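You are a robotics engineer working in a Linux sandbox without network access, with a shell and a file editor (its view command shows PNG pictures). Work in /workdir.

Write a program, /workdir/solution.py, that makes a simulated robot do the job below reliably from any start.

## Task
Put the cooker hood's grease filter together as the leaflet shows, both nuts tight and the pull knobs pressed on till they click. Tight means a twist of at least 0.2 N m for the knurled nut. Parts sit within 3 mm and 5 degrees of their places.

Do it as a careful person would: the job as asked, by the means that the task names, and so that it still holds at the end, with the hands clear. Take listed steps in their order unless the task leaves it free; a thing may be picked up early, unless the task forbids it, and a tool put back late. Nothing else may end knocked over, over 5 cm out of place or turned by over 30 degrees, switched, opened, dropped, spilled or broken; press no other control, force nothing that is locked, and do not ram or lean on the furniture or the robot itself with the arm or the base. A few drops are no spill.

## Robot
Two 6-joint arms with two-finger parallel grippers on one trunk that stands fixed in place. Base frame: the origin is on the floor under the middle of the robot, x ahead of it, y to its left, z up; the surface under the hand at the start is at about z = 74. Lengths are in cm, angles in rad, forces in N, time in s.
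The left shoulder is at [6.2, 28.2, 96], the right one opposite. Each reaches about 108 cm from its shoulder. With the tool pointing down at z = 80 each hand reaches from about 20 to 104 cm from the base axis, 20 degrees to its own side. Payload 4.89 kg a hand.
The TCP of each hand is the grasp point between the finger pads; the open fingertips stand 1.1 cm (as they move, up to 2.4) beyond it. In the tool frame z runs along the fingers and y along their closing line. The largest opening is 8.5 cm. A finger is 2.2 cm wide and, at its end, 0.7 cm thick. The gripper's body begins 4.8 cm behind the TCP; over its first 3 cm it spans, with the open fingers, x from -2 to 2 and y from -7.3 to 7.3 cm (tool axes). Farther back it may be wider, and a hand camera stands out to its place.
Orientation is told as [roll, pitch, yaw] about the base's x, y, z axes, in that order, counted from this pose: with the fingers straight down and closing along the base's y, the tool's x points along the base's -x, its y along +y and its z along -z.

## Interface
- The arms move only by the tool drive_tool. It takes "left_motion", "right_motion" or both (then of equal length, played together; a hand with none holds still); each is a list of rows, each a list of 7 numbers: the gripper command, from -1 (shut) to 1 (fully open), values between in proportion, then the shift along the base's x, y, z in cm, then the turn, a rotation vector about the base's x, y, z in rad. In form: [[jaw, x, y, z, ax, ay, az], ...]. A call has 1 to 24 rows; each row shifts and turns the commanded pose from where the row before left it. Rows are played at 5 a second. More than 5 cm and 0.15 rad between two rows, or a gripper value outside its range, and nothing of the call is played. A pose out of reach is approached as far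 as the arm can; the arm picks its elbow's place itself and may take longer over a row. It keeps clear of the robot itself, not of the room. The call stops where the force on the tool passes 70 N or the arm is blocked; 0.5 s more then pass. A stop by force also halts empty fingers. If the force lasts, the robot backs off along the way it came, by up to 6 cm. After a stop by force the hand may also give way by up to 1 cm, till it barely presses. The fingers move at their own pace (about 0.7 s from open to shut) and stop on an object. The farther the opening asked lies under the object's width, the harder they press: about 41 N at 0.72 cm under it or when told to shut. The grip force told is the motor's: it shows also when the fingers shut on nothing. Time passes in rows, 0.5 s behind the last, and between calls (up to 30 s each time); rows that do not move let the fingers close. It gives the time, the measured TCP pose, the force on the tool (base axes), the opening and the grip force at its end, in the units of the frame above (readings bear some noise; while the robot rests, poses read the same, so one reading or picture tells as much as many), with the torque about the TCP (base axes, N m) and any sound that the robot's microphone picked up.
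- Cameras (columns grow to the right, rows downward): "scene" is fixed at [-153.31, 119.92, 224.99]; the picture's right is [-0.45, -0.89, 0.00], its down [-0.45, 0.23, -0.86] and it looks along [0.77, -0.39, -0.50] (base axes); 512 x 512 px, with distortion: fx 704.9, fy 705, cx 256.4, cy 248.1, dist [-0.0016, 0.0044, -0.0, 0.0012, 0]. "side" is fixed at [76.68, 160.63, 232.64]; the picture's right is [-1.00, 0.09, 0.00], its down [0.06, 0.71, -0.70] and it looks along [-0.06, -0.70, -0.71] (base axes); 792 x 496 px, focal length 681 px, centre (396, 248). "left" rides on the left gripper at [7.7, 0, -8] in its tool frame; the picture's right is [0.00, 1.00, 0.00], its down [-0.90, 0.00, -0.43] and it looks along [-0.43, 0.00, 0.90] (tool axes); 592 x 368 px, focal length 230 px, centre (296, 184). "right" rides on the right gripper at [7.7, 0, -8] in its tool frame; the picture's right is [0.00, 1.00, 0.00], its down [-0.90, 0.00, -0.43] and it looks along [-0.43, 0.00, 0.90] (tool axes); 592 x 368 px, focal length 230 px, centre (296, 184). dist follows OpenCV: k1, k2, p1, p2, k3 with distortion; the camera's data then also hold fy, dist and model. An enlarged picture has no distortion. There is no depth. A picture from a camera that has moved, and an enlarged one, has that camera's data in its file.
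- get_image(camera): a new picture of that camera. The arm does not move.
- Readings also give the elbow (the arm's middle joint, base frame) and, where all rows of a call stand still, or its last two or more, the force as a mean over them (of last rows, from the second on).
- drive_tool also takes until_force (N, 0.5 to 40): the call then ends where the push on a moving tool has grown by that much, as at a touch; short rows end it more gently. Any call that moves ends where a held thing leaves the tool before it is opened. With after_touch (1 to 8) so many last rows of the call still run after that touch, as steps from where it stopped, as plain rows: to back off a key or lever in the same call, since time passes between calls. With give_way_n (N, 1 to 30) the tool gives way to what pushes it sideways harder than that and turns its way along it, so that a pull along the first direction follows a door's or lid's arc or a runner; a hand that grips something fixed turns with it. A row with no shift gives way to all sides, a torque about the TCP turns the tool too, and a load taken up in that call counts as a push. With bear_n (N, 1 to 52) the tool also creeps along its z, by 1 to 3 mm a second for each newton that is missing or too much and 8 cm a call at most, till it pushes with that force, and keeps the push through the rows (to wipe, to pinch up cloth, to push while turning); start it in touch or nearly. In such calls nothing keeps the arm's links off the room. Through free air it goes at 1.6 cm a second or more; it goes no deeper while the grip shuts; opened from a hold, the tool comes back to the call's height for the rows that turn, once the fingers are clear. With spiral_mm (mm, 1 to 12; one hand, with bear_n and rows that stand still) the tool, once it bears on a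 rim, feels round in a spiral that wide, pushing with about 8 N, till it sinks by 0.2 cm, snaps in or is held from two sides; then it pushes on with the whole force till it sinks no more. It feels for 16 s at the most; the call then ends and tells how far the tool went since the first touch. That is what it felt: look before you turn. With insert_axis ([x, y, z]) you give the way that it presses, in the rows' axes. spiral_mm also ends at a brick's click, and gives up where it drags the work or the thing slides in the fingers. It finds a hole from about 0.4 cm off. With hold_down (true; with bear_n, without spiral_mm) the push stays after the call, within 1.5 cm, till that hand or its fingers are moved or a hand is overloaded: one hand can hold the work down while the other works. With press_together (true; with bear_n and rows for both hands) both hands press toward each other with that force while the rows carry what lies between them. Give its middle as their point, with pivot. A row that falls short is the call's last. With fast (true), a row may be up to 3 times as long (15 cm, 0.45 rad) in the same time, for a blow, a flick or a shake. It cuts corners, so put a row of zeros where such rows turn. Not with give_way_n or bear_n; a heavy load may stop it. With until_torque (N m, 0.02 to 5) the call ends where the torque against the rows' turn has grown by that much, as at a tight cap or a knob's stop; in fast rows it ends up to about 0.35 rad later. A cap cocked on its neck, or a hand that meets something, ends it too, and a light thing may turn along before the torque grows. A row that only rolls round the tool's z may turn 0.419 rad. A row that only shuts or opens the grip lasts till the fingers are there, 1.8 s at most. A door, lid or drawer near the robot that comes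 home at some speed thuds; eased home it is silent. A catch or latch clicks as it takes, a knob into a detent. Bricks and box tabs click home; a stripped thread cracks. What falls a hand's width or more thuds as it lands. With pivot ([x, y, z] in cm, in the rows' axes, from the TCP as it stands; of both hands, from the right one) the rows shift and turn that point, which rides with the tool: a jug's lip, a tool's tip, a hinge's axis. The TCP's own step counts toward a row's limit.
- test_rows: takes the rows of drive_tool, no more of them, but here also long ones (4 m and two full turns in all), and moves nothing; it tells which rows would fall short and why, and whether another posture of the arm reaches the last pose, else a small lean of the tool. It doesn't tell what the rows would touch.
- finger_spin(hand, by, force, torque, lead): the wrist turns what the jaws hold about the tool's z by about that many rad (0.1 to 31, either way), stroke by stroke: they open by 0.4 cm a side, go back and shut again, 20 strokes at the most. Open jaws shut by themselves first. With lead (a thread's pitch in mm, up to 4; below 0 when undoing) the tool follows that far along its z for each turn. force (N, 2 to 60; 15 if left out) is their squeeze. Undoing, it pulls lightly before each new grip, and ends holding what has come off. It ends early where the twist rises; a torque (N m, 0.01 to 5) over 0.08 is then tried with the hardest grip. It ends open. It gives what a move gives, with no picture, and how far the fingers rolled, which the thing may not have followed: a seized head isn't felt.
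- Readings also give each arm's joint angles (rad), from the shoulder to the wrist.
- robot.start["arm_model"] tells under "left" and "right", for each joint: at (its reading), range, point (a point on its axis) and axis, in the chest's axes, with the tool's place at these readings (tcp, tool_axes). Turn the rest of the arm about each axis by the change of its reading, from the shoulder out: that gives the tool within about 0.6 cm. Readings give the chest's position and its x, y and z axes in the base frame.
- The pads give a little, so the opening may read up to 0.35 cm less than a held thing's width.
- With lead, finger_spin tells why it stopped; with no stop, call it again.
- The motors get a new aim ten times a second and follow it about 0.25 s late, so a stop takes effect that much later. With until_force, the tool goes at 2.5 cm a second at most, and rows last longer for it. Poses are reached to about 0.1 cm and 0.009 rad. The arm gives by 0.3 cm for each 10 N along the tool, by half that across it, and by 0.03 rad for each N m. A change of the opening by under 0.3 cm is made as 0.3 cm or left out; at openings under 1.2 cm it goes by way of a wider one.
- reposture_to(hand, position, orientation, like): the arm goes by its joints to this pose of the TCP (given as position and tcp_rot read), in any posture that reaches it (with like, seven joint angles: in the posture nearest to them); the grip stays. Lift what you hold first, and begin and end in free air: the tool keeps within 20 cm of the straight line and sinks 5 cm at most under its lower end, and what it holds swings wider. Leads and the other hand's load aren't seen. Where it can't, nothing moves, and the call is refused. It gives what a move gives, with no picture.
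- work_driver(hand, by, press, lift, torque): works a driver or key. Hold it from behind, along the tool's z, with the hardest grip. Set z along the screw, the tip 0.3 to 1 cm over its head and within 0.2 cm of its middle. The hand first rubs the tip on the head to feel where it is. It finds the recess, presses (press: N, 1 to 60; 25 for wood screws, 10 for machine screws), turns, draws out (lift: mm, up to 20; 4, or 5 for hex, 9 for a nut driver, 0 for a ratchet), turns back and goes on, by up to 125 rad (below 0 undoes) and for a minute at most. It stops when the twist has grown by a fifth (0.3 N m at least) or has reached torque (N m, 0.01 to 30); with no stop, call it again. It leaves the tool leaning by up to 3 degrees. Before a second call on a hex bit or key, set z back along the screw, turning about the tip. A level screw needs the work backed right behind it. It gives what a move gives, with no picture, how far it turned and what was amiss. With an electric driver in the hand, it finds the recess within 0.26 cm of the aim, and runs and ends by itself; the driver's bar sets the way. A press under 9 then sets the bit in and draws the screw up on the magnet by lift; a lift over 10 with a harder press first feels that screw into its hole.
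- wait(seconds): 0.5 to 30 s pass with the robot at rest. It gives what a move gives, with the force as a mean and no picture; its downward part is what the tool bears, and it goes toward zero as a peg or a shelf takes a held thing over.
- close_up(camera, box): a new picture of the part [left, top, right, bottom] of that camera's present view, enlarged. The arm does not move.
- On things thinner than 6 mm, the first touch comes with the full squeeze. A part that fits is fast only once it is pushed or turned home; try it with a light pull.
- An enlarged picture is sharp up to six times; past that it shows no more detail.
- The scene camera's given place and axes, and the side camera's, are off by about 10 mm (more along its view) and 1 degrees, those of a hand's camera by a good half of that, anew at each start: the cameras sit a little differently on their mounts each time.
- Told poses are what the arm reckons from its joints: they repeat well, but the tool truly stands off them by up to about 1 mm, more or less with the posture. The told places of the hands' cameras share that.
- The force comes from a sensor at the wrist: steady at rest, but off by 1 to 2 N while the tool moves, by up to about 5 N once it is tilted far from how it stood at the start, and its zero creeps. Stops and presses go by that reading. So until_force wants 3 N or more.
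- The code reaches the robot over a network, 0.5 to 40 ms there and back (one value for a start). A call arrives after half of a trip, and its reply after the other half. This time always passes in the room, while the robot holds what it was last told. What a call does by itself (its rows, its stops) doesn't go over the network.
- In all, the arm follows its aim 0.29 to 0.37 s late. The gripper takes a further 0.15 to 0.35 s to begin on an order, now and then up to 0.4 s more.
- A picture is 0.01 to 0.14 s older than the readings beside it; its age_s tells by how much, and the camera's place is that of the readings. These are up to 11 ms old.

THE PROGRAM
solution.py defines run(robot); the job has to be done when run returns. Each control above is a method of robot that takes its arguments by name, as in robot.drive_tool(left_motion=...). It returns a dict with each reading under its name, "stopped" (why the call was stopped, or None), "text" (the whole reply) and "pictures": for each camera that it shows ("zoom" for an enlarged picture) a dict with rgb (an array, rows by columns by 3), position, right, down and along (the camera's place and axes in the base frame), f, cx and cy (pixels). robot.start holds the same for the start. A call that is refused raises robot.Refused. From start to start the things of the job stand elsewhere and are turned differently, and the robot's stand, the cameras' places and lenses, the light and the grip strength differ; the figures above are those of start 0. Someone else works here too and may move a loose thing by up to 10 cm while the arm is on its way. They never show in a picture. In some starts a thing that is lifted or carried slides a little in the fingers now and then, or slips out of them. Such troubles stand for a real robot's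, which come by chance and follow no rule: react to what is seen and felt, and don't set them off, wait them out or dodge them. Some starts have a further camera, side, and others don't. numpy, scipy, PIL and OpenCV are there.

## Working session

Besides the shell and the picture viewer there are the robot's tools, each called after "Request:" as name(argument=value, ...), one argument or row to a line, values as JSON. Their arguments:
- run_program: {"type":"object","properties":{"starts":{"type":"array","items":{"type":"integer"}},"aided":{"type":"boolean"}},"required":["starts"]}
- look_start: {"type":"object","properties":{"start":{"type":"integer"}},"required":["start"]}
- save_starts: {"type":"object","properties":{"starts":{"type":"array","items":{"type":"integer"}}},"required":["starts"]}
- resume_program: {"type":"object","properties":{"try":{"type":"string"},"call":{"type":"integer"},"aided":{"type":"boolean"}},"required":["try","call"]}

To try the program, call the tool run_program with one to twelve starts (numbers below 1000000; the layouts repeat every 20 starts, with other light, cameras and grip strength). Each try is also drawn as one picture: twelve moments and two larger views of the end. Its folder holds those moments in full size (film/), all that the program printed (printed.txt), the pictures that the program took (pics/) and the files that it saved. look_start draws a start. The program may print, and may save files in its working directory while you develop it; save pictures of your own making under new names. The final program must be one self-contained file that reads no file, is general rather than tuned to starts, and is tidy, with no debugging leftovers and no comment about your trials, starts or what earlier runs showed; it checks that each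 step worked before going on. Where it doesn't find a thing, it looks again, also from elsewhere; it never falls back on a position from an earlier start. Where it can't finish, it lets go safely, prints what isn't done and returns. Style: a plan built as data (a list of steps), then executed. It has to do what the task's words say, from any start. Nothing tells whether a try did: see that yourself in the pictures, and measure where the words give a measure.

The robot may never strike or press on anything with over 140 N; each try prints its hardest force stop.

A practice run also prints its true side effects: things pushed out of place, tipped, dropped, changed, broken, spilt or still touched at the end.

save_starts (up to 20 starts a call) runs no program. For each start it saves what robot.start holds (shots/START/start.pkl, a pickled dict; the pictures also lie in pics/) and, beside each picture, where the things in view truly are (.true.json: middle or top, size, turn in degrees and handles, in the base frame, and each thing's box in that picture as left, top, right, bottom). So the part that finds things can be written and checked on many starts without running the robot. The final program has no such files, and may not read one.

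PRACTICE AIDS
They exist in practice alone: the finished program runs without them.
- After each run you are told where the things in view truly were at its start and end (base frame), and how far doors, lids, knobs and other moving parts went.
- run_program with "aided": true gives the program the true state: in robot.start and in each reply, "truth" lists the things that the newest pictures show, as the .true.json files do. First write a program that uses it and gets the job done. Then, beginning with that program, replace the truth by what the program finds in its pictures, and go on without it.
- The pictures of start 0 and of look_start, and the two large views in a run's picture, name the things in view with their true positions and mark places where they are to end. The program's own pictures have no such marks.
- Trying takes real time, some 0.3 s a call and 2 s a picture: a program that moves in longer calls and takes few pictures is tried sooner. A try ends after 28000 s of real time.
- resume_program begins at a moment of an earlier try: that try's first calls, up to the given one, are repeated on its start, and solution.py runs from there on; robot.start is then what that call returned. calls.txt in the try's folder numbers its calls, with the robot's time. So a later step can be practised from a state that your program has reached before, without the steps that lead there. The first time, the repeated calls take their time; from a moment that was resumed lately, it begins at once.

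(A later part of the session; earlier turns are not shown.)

View /workdir/tmp/a.png

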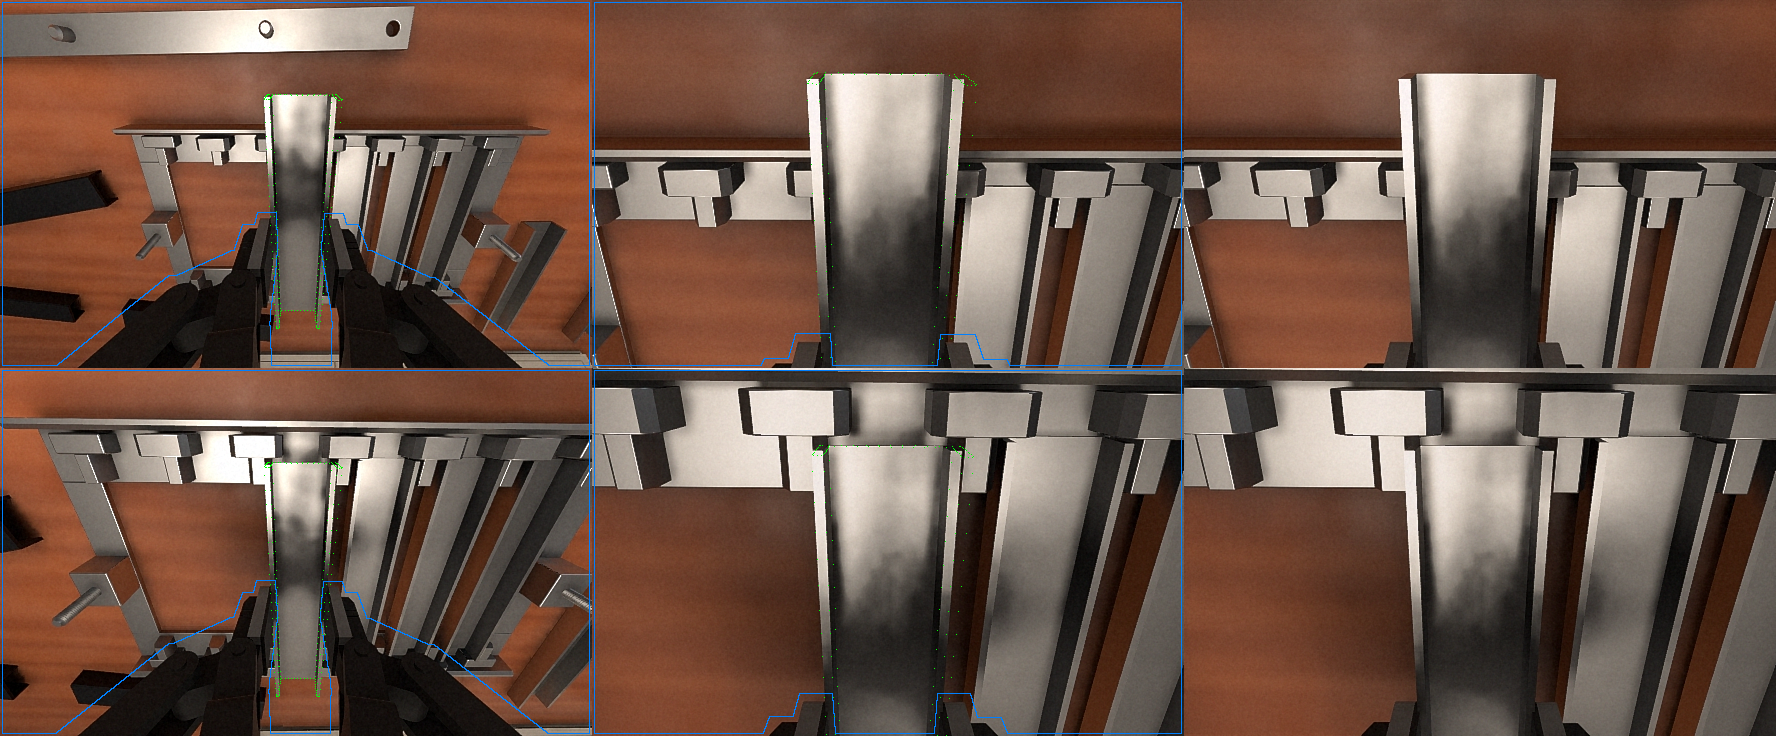

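```bash
cd /workdir && ls -la && ls runs && cat src/a_geometry.py
```

```text
total 168
drwxr-xr-x  8 agent agent  4096 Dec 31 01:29 .
drwxr-xr-x 22 root  root   4096 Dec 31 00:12 ..
-rw-r--r--  1 agent agent   269 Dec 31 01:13 build.py
-rw-r--r--  1 agent agent  1591 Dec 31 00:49 devlib.py
-rw-r--r--  1 agent agent   289 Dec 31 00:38 dump.py
-rw-r--r--  1 agent agent  2168 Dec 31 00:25 explib.py
-rw-r--r--  1 agent agent  2645 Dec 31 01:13 hook.py
-rw-r--r--  1 agent agent   448 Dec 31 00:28 m1.py
-rw-r--r--  1 agent agent   846 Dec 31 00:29 m2.py
-rw-r--r--  1 agent agent  3479 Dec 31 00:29 m3.py
-rw-r--r--  1 agent agent  3340 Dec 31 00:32 m4.py
-rw-r--r--  1 agent agent  7232 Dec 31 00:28 measure.py
-rw-r--r--  1 agent agent   671 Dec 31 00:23 mont.py
drwxr-xr-x  2 agent agent  4096 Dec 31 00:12 pics
-rw-r--r--  1 agent agent   327 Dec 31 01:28 refit.py
drwxr-xr-x 21 agent agent  4096 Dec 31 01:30 runs
-rw-r--r--  1 agent agent   626 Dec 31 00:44 sheet.py
drwxr-xr-x 22 agent agent  4096 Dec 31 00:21 shots
-rw-r--r--  1 agent agent  1012 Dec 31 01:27 show.py
-rw-r--r--  1 agent agent 49497 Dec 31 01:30 solution.py
drwxr-xr-x  2 agent agent  4096 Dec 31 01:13 src
drwxr-xr-x  3 agent agent  4096 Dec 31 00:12 start0
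-rw-r--r--  1 agent agent  1000 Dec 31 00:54 t1.py
-rw-r--r--  1 agent agent   789 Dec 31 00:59 t2.py
-rw-r--r--  1 agent agent   575 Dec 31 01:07 t3.py
-rw-r--r--  1 agent agent   330 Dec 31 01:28 t4.py
-rw-r--r--  1 agent agent   698 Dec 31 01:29 t5.py
drwxr-xr-x  5 agent agent  4096 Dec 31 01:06 tmp
002_start0
003_start0
004_start0
005_start0
006_start0
007_start12
007_start14
007_start15
007_start17
007_start18
007_start2
007_start3
007_start6
007_start7
007_start9
008_start0
009_start0
010_start0
011_start0
"""Put the cooker hood's grease filter together as its leaflet shows.

Every thing is described by a small edge model. The hand cameras are calibrated on the frame, the
models are fitted to their pictures, and each part is lined up with its seat in one and the same
picture before it is lowered. Lengths are in cm, angles in rad, poses are 4 x 4 matrices.
"""
import itertools
from dataclasses import dataclass, field
from functools import cached_property, lru_cache

import cv2
import numpy as np
from scipy.optimize import least_squares
from scipy.spatial import ConvexHull
from scipy.spatial.transform import Rotation


class Trouble(Exception):
    """A step did not work as expected."""


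# ------------------------------------------------------------------------------------------ poses

inverse = np.linalg.inv
norm = np.linalg.norm


def pose(x=0.0, y=0.0, z=0.0, roll=0.0, pitch=0.0, yaw=0.0):
    matrix = np.eye(4)
    matrix[:3, :3] = Rotation.from_euler("xyz", [roll, pitch, yaw]).as_matrix()
    matrix[:3, 3] = x, y, z
    return matrix


def numbers(matrix):
    """The x, y, z, roll, pitch and yaw of a pose."""
    return np.r_[matrix[:3, 3], Rotation.from_matrix(matrix[:3, :3]).as_euler("xyz")]


def placed(matrix, points):
    return np.asarray(points, float) @ matrix[:3, :3].T + matrix[:3, 3]


def raised(matrix, height):
    return pose(z=height) @ matrix


def distance(first, second):
    return norm(first[:2, 3] - second[:2, 3])


# ----------------------------------------------------------------------------------------- shapes

def prism(section, axis, start, end):
    """Corners and edges of a polygon drawn out along an axis."""
    count = len(section)
    near, far = (np.insert(np.array(section, float), axis, at, axis=1) for at in (start, end))
    edges = [(ring[i], ring[(i + 1) % count]) for ring in (near, far) for i in range(count)]
    return np.vstack([near, far]), edges + list(zip(near, far))


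def box(x0, x1, y0, y1, z0, z1):
    return prism([(x0, y0), (x1, y0), (x1, y1), (x0, y1)], 2, z0, z1)


def turned(x, y, *profile):
    """Corners and edges of a round body with the given (radius, height) rings."""
    count = 48 if profile[0][0] > 0.5 else 16
    angles = np.linspace(0, 2 * np.pi, count, endpoint=False)
    rings = [np.c_[x + r * np.cos(angles), y + r * np.sin(angles), np.full(count, z)]
             for r, z in profile]
    return np.vstack(rings), [(ring[i - 1], ring[i]) for ring in rings for i in range(count)]


def outline(body):
    """The edges of a body without its bulk."""
    return None, body[1]


def bulk(body):
    """The bulk of a body without its edges."""
    return body[0], []


class Shape:
    """Convex bodies, and points along the edges that a camera may see."""

    def __init__(self, bodies, density=3.0):
        self.corners = [corners for corners, _ in bodies if corners is not None]
        self.hulls = [np.unique(ConvexHull(c).equations.round(5), axis=0) for c in self.corners]
        points, tangents = [], []
        for start, end in itertools.chain(*(edges for _, edges in bodies)):
            length = norm(end - start)
            count = max(1, round(density * np.sqrt(length)))
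            points += [start + (end - start) * (i + 0.5) / count for i in range(count)]
            tangents += [(end - start) / length] * count
        self.points, self.tangents = np.array(points), np.array(tangents)
        self.radius = norm(np.vstack(self.corners), axis=1).max()

    def hides(self, points, eye):
        """Which points (in the shape's axes) it hides from an eye."""
        hidden = np.zeros(len(points), bool)
        for hull in self.hulls:
            outside = points @ hull[:, :3].T + hull[:, 3] + 0.012
            slope = (eye - points) @ hull[:, :3].T + 1e-12
            share = -outside / slope
            enter = np.where(slope < 0, share, 0).max(axis=1).clip(0)
            leave = np.where(slope > 0, share, 1).min(axis=1).clip(None, 1)
            hidden |= enter < leave
        return hidden

    def clearance(self, points):
        """How far the nearest of the points (in the shape's axes) stays outside it, at least."""
        return min((points @ hull[:, :3].T + hull[:, 3]).max(axis=1).min() for hull in self.hulls)


def channel(half, upturned):
    """A U-section along x with bevelled corners."""
    side = [(1.34, 0.0), (1.4, 0.06), (1.4, 1.4), (1.2, 1.4), (1.2, 0.2)]
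    web, wall = [side[0], side[1], (1.4, 0.2)], [side[1], side[2], side[3], (1.2, 0.06)]

    def mirrored(points):
        return [(-y, z) for y, z in reversed(points)]

    def drawn(section):
        return prism([(y, 1.4 - z if upturned else z) for y, z in section], 0, -half, half)

    bodies = [bulk(drawn(section)) for section in (web + mirrored(web), wall, mirrored(wall))]
    return Shape([outline(drawn(side + mirrored(side)))] + bodies, density=7.0)


def frame_shape():
    def tooth(y, foot, shoulder, crown, top, x0, x1):
        return prism([(y - foot, 0), (y + foot, 0), (y + foot, shoulder), (y + crown, top),
                      (y - crown, top), (y - foot, shoulder)], 0, x0, x1)

    bodies = []
    for s in (-1, 1):
        wall = [(s * 8.08, 0), (s * 8.48, 0), (s * 8.48, 2.01), (s * 8.27, 2.01), (s * 8.08, 1.8)]
        bodies += [box(s * 5.64, s * 8.48, -14.58, 14.58, 0, 0.37),
                   box(-5.64, 5.64, s * 12.52, s * 14.58, 0, 0.37),
                   prism(wall, 1, -14.58, 14.58),
                   box(-1.16, 1.16, s * 12.52, s * 14.58, 0, 2.42),
                   turned(0, s * STUD_Y, (0.3, 2.42), (0.2, STUD_TOP))]
        for y in range(-12, 13, 4):
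            bodies.append(tooth(y, 0.525, 1.22, 0.295, 1.57, s * 5.82, s * 7.09))
            bodies.append(tooth(y, 1.12, 1.99, 0.84, 2.3, s * 7.09, s * 7.94) if abs(y) < 12
                          else box(s * 7.09, s * 7.94, y - 1.07, y + 1.07, 0, 1.53))
    return Shape(bodies, density=3.5)


def bar_shape():
    pins = [turned(s * PIN_X, 0, (0.4, 1.0), (0.4, 1.87), (0.24, PIN_TOP)) for s in (-1, 1)]
    holes = [outline(turned(s * STUD_Y, 0, (0.37, 1.0))) for s in (-1, 1)]
    return Shape([box(-14.6, 14.6, -1.1, 1.1, 0, 1.0)] + pins + holes, density=6.0)


def fingertip(gap):
    """How far the fingertips stand beyond the TCP at an opening."""
    return np.sqrt(5.715 ** 2 - (gap / 2 - 0.55) ** 2) - 3.28


@lru_cache(maxsize=None)
def gripper_shape(gap):
    """The hand about its TCP, with z up, y along the closing line and the camera towards -x."""
    half, tip = gap / 2, -fingertip(gap)
    bodies = [box(-3.8, 3.8, -4.3, 4.3, 7.0, 15.0),
              box(3.8, 5.6, -1.5, 1.5, 8.6, 12.0), turned(0, 0, (4.6, 15.0), (5.5, 30.0))]
    for s in (-1, 1):
        knuckle = [(half, tip + 3.8), (half + 1.3, tip + 3.0), (half + 3.1, tip + 4.4),
                   (half + 3.1, tip + 5.4), (half, tip + 5.4)]
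        inner = [(half, tip + 4.2), (half + 1.3, tip + 4.2), (2.2, 7.5), (0.6, 7.5)]
        outer = [(half + 1.8, tip + 4.5), (half + 3.1, tip + 4.4), (6.9, 6.8), (6.9, 8.0), (4.0, 8.0)]
        bodies += [box(-1.1, 1.1, s * half, s * (half + 0.7), tip, tip + 3.8),
                   box(-1.1, 1.1, s * half, s * (half + 1.25), tip + 1.0, tip + 3.8),
                   *(prism([(s * y, z) for y, z in section], 0, -thick, thick)
                     for section, thick in ((knuckle, 1.3), (inner, 2.0), (outer, 1.4)))]
    return Shape([bulk(body) for body in bodies])


TABLE = 74.0                            # roughly; the calibration measures it
STUD_Y, STUD_TOP = 13.5, 4.9            # in the frame's axes
PIN_X, PIN_TOP = 6.0, 2.0               # in the bar's axes
CAMERA_CASE = Shape([bulk(box(-9.8, -3.8, -2.5, 2.5, 7.0, 12.0))])


@dataclass(frozen=True, eq=False)
class Kind:
    name: str
    shape: Shape
    length: float
    width: float
    top: float                          # height of the face that shows from above
    pinch: float = 0.0                  # height of the fingertips over its underside when gripped
    black: bool = False

    @property
    def round(self):
        return self.length == self.width


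FRAME = Kind("frame", frame_shape(), 17.0, 29.2, 1.2)
TROUGH = Kind("trough", channel(7.0, False), 14.0, 2.8, 1.1, 0.75)
BAFFLE = Kind("baffle", channel(8.0, True), 16.0, 2.8, 1.4, 0.7, black=True)
BAR = Kind("bar", bar_shape(), 29.2, 2.2, 1.0, 0.25)
NUT = Kind("nut", Shape([outline(turned(0, 0, (1.16, 1.4))),
                         outline(turned(0, 0, (0.33, 1.4))),
                         bulk(turned(0, 0, (1.3, 0), (1.3, 1.25), (1.16, 1.4)))]), 2.6, 2.6, 1.4, 0.4)
KNOB = Kind("knob", Shape([turned(0, 0, (1.4, 1.5), (1.4, 2.5), (1.11, 2.8)),
                           turned(0, 0, (0.9, 0), (0.9, 1.5))]), 2.8, 2.8, 2.7, 1.0, black=True)
LEAFLET = Kind("leaflet", Shape([prism([(-1.2, 0), (13.1, 26.5), (17.8, 0)], 1, -21.0, 21.0)],
                                density=8.0), 2.4, 42.0, 0.0)
```

```bash
cd /workdir && cat src/b_vision.py
```

```text
# ----------------------------------------------------------------------------------------- vision

CELL = 0.25                             # grid of the maps in which things are searched


class View:
    """A hand camera's picture with the corrected camera pose and the hand that took it."""

    def __init__(self, picture, correction, hand, gap):
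        self.told = np.eye(4)
        self.told[:3] = np.column_stack([picture[k] for k in ("right", "down", "along", "position")])
        self.rgb = np.asarray(picture["rgb"], np.float32)
        self.size = np.array(self.rgb.shape[1::-1])
        self.f, self.centre = picture["f"], np.array([picture["cx"], picture["cy"]]) - 0.5
        self.hand, self.gap = hand, gap
        self.correct(correction)

    def correct(self, correction):
        """Apply the camera's mounting error."""
        self.camera = self.told @ correction
        for stale in ("open", "layers"):
            self.__dict__.pop(stale, None)

    def project(self, points):
        """Pixels and depths of points in the base frame."""
        local = placed(inverse(self.camera), points)
        depth = np.maximum(local[:, 2], 0.5)
        return local[:, :2] / depth[:, None] * self.f + self.centre, depth

    def sample(self, image, pixels):
        pixels = pixels.astype(np.float32)
        return cv2.remap(image, pixels[..., 0], pixels[..., 1], cv2.INTER_LINEAR)

    @cached_property
    def open(self):
        """1 where the picture is not covered by the hand itself."""
        mask = np.ones(self.size[::-1], np.uint8)
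        for corners in gripper_shape(round(self.gap, 1)).corners:
            if corners[:, 2].min() < 7.1:
                pixels = self.project(placed(self.hand, corners.clip(None, (9, 9, 8))))[0]
                cv2.fillConvexPoly(mask, cv2.convexHull(pixels.round().astype(np.int32)), 0)
        return cv2.erode(mask, np.ones((5, 5)), borderValue=0, borderType=cv2.BORDER_CONSTANT)

    @cached_property
    def tones(self):
        """The smoothed picture, and in a fourth channel the size of its grain."""
        tones = cv2.GaussianBlur(self.rgb, (0, 0), 0.7)
        level = np.sqrt(cv2.blur(tones.mean(axis=2), (5, 5)) + 4)
        steps = norm(tones[:, 1:] - tones[:, :-1], axis=2) / level[:, 1:]
        return np.dstack([tones, level * max(np.median(steps[self.open[:, 1:] > 0]), 0.14)])

    @cached_property
    def layers(self):
        """For each pixel how grey (not wood) it is, how dark, and whether it counts."""
        smooth = cv2.GaussianBlur(self.rgb, (0, 0), 0.8)
        bright = smooth.sum(axis=2)
        red = (smooth[..., 0] - smooth[..., 2]) / (bright + 12)
        wood_red = np.percentile(red[self.open > 0], 85)
        grey = np.clip((0.62 * wood_red - red) / (0.33 * wood_red), 0, 1)
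        wood = ((grey == 0) & (self.open > 0)).astype(np.float32)
        around = (cv2.blur(bright * wood, (61, 61)) + 1) / (cv2.blur(wood, (61, 61)) + 0.01)
        rows, columns = np.indices(bright.shape)
        rays = np.dstack([columns - self.centre[0], rows - self.centre[1], np.full(rows.shape, self.f)])
        steep = (rays @ self.camera[2, :3]) ** 2 / (rays ** 2).sum(axis=2)
        dark = np.clip(2.5 - 2 * bright / around / (0.15 + 1.1 * steep), 0, 1)
        return np.dstack([grey, dark, self.open]).astype(np.float32)

    def from_above(self, xs, ys, height):
        """The layers as a map of the level plane at a height."""
        grid = np.stack(np.broadcast_arrays(xs[None, :], ys[:, None], height), axis=-1)
        pixels = self.project(grid.reshape(-1, 3))[0].reshape(len(ys), len(xs), 2)
        return self.sample(self.layers, pixels)


def edge_evidence(view, shape, at, reach, blockers):
    """For the visible edge points: how the pose moves them, and the picture's edges beside them."""
    points = placed(at, shape.points)
    pixels, depth = view.project(points)
    along = view.project(placed(at, shape.points + 0.01 * shape.tangents))[0] - pixels
    scale, length = view.f / depth, norm(along, axis=1)
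    seen = np.flatnonzero((view.sample(view.open, pixels[None])[0] > 0) & (length > 0.003 * scale))
    for other, where in [(shape, at)] + list(blockers):
        local = inverse(where)
        seen = seen[~other.hides(placed(local, points[seen]), placed(local, view.camera[:3, 3]))]
    if len(seen) < 4:
        return None
    pixels, scale, along = pixels[seen], scale[seen], along[seen] / length[seen, None]
    across = along[:, ::-1] * (-1, 1)

    slant = -(across * (pixels - view.centre)).sum(axis=1) / view.f
    push = np.c_[across, slant] @ view.camera[:3, :3].T @ at[:3, :3]
    jacobian = np.c_[push, np.cross(shape.points[seen], push)]

    half = np.ceil(reach * scale.max()) + 3
    steps = np.arange(-half, half + 0.1, 0.5)
    line = pixels[:, None] + steps[None, :, None] * across[:, None]
    profile = sum(view.sample(view.tones, line + side * along[:, None]) for side in (-1.3, 0, 1.3)) / 3
    slope, grain = norm(profile[:, 2:, :3] - profile[:, :-2, :3], axis=2), 2 * profile[:, 2:-2, 3]
    before, middle, after = slope[:, :-2], slope[:, 1:-1], slope[:, 2:]
    peak = (middle >= before) & (middle > after) & (view.sample(view.open, line)[:, 2:-2] > 0)
    strength = peak * np.clip((middle - grain) / (middle + grain + 1e-6), 0, 1)
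    offset = steps[2:-2] + 0.25 * (before - after) / np.minimum(before - 2 * middle + after, -1e-6)
    best = np.argsort(-strength, axis=1)[:, :7]
    strength, offset = (np.take_along_axis(a, best, axis=1) for a in (strength, offset))
    return jacobian, offset / scale[:, None], strength, 1 / scale


def search(jacobian, offset, strength, blur, spans):
    """The shift on a grid within the spans that lays most edge points on edges."""
    jacobian, offset, strength, blur = (a[::1 + len(a) // 700] for a in (jacobian, offset, strength, blur))
    moves = np.sqrt((jacobian ** 2).mean(axis=0)) + 1e-6
    counts = np.where(spans > 0, np.clip(np.ceil(2 * spans * moves / blur.min()), 1, 6), 0)
    grid = np.array(list(itertools.product(
        *(np.arange(-n, n + 1) * span / max(n, 1) for span, n in zip(spans, counts)))))
    shifts = grid @ jacobian.T
    limit = np.abs(shifts).max() + 1e-3
    table = np.linspace(-limit, limit, 81)
    match = (strength[:, None] * np.exp(-0.5 * ((table[None, :, None] - offset[:, None])
                                                / blur[:, None, None]) ** 2)).max(axis=2)
    index = np.rint((shifts + limit) * 40 / limit).astype(int)
    return grid[match[np.arange(len(match)), index].sum(axis=1).argmax()]


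def fit(views, shape, start, spans, slack=(0,) * 6, blockers=()):
    """Lay a shape's edges on the pictures' edges.

    Spans give how far x, y, z, roll, pitch and yaw (in the shape's axes) are searched, slack how far
    they may merely give way. Returns the pose and its support: the share of the evidence that
    agrees with it, in the searched direction where that is least.
    """
    spans, at = np.array(spans, float), start
    freedom = np.maximum(spans, slack)
    free = freedom > 0
    widest = max(spans[:3].max(), 0.2)
    for share, blur in ((1.0, widest / 5), (0.35, widest / 12), (0.0, 0.03)):
        evidence = [e for e in (edge_evidence(view, shape, at, 2 * share * widest + 0.15, blockers)
                                for view in views) if e]
        if not evidence:
            return start, 0.0
        jacobian, offset, strength, pixel = map(np.concatenate, zip(*evidence))
        blur = np.maximum(blur, 0.6 * pixel)
        shift = search(jacobian, offset, strength, blur, share * spans) if share else np.zeros(6)
        gone = numbers(inverse(start) @ at)
        for _ in range(6):
            miss = offset - (jacobian @ shift)[:, None]
            weight = strength * np.exp(-0.5 * (miss / blur[:, None]) ** 2)
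            miss, weight = miss[np.arange(len(miss)), weight.argmax(axis=1)], weight.max(axis=1)
            weighted = jacobian[:, free].T * weight / (2 * blur) ** 2
            prior = 1 / freedom[free] ** 2
            shift[free] += np.linalg.solve(weighted @ jacobian[:, free] + np.diag(prior),
                                           weighted @ miss - prior * (gone + shift)[free])
        at = at @ pose(*shift)
    say = jacobian[:, spans > 0] ** 2
    return at, (weight @ say / (say.sum(axis=0) + 1.0)).min()


def lying_spans(kind, reach):
    """Search spans for a thing that lies flat."""
    return reach, reach, 0, 0, 0, 0 if kind.round else 1.2 * reach / max(kind.length, kind.width)


@lru_cache(maxsize=None)
def zones(kind):
    """Points at the height of a thing's top: on it, and just off each of its four sides."""
    reach = max(kind.length, kind.width) / 2 + 1.2
    x, y = np.mgrid[-reach:reach:CELL, -reach:reach:CELL].reshape(2, -1) + CELL / 2
    ends, sides = np.abs(x) - kind.length / 2, np.abs(y) - kind.width / 2
    out = np.hypot(x, y) - kind.width / 2 if kind.round else np.maximum(ends, sides)
    near, at_end = (out > 0.45) & (out < 1.2), ends > sides
    chosen = [(out < -0.3) & (out > -2.0), near & ~at_end & (y > 0), near & ~at_end & (y < 0),
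              near & at_end & (x < 0)] + ([] if kind is LEAFLET else [near & at_end & (x > 0)])
    return [np.c_[x, y, np.full(len(x), kind.top)][zone] for zone in chosen]


def likeness(layers, kind):
    """How much pixels look like the top of that kind of thing, and like any thing at all."""
    grey, dark, known = np.moveaxis(layers, -1, 0)
    alike = grey if kind in (FRAME, LEAFLET) else grey * (dark if kind.black else 1 - 0.7 * dark)
    return known * alike + (1 - known) * 0.2, known * grey + (1 - known) * 0.4


def resemblance(view, kind, at):
    """Near 1 where the picture shows such a thing with bare table around it."""
    top, *around = (likeness(view.sample(view.layers, view.project(placed(at, zone))[0][None]), kind)
                    for zone in zones(kind))
    covered = [grey.mean() for _, grey in around]
    return top[0].mean() - 0.7 * max(covered) - 0.4 * np.mean(covered)


def candidates(view, kind, table):
    """Rough poses at which the picture looks as if a thing of that kind lay on the table."""
    xs, ys = (np.arange(-42, 42, CELL) + at for at in view.camera[:2, 3])
    alike, grey = likeness(view.from_above(xs, ys, table + kind.top), kind)
    yaws = [0.0] if kind.round else np.arange(-np.pi / 2, np.pi / 2, 1.2 / max(kind.length, kind.width))
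    half = int(np.hypot(kind.length, kind.width) / 2 / CELL) + 8
    scores = []
    for yaw in yaws:
        stencils = np.zeros((2, 2 * half + 1, 2 * half + 1), np.float32)
        for number, zone in enumerate(zones(kind)):
            i, j = (np.rint(placed(pose(yaw=yaw), zone)[:, :2] / CELL).astype(int) + half).T
            np.add.at(stencils[min(number, 1)], (j, i), (0.3 if number else 1.0) / len(zone))
        scores.append(cv2.filter2D(alike, -1, stencils[0]) - cv2.filter2D(grey, -1, stencils[1]))
    turn, score = np.argmax(scores, axis=0), np.max(scores, axis=0)
    peaks = np.argwhere((score > 0.35) & (score == cv2.dilate(score, np.ones((11, 11)))))
    found = [pose(xs[i], ys[j], table, yaw=yaws[turn[j, i]]) for j, i in peaks]
    return [at for at in found if resemblance(view, kind, at) > 0.3]


def covers(kind, at, points, margin=0.0):
    """Whether points lie over a thing's footprint; the leaflet's reaches to the table's back."""
    x, y, _ = placed(inverse(at), points).T
    along = -x if kind is LEAFLET else np.abs(x)
    return (along < kind.length / 2 + margin) & (np.abs(y) < kind.width / 2 + margin)


def find(views, kind, table, known=()):
    """The things of a kind that lie on the table apart from the known ones, the surest first."""
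    sightings = []
    for view in views:
        for rough in candidates(view, kind, table):
            if not any(covers(other, at, rough[:3, 3], 0.3) for other, at in known):
                slack = (0, 0, 0.6, 0.01, 0.01, 0) if kind is FRAME else (0,) * 6
                at, support = fit([view], kind.shape, rough, lying_spans(kind, 0.7), slack)
                x, y, _, _, _, yaw = numbers(at)
                if support > 0.25:
                    sightings.append((resemblance(view, kind, at) + support, pose(x, y, table, yaw=yaw)))
    found = []
    for score, at in sorted(sightings, key=lambda sighting: -sighting[0]):
        if score > 0.9 and not any(covers(kind, other, at[:3, 3], 0.6) for other in found):
            found.append(at)
    return found


def calibrate(views, frame):
    """A camera's mounting error and the frame's pose, from views of the frame from several sides.

    Also returns how far the worst view disagrees.
    """
    corners = np.array([(x, y, 1.5) for x in (-8, 8) for y in (-14, 14)])
    guess = values = np.r_[np.zeros(6), numbers(frame)[[0, 1, 2, 5]]]
    trust = np.array([0.1, 0.1, 0.1, 3, 3, 3, 0, 0, 0.1, 0])
    seen = {}

    def misses(values):
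        true = placed(pose(*values[6:9], yaw=values[9]), corners)
        return np.array([placed(view.told @ pose(*values[:6]) @ at, corners) - true
                         for view, at in seen.items()])

    for reach in (1.5, 0.8, 0.3):
        for view in views:
            view.correct(pose(*values[:6]))
            at, support = fit([view], FRAME.shape, pose(*values[6:9], yaw=values[9]),
                              (reach, reach, reach, 0, 0, reach / 30), (0, 0, 0, 0.02, 0.02, 0))
            if support > 0.25:
                seen[view] = inverse(view.camera) @ at
                values = least_squares(lambda v: np.r_[misses(v).ravel(), trust * (v - guess)],
                                       values, loss="soft_l1", f_scale=0.1).x
    worst = norm(misses(values), axis=2).max() if len(seen) == len(views) else np.inf
    return pose(*values[:6]), pose(*values[6:9], yaw=values[9]), worst
```

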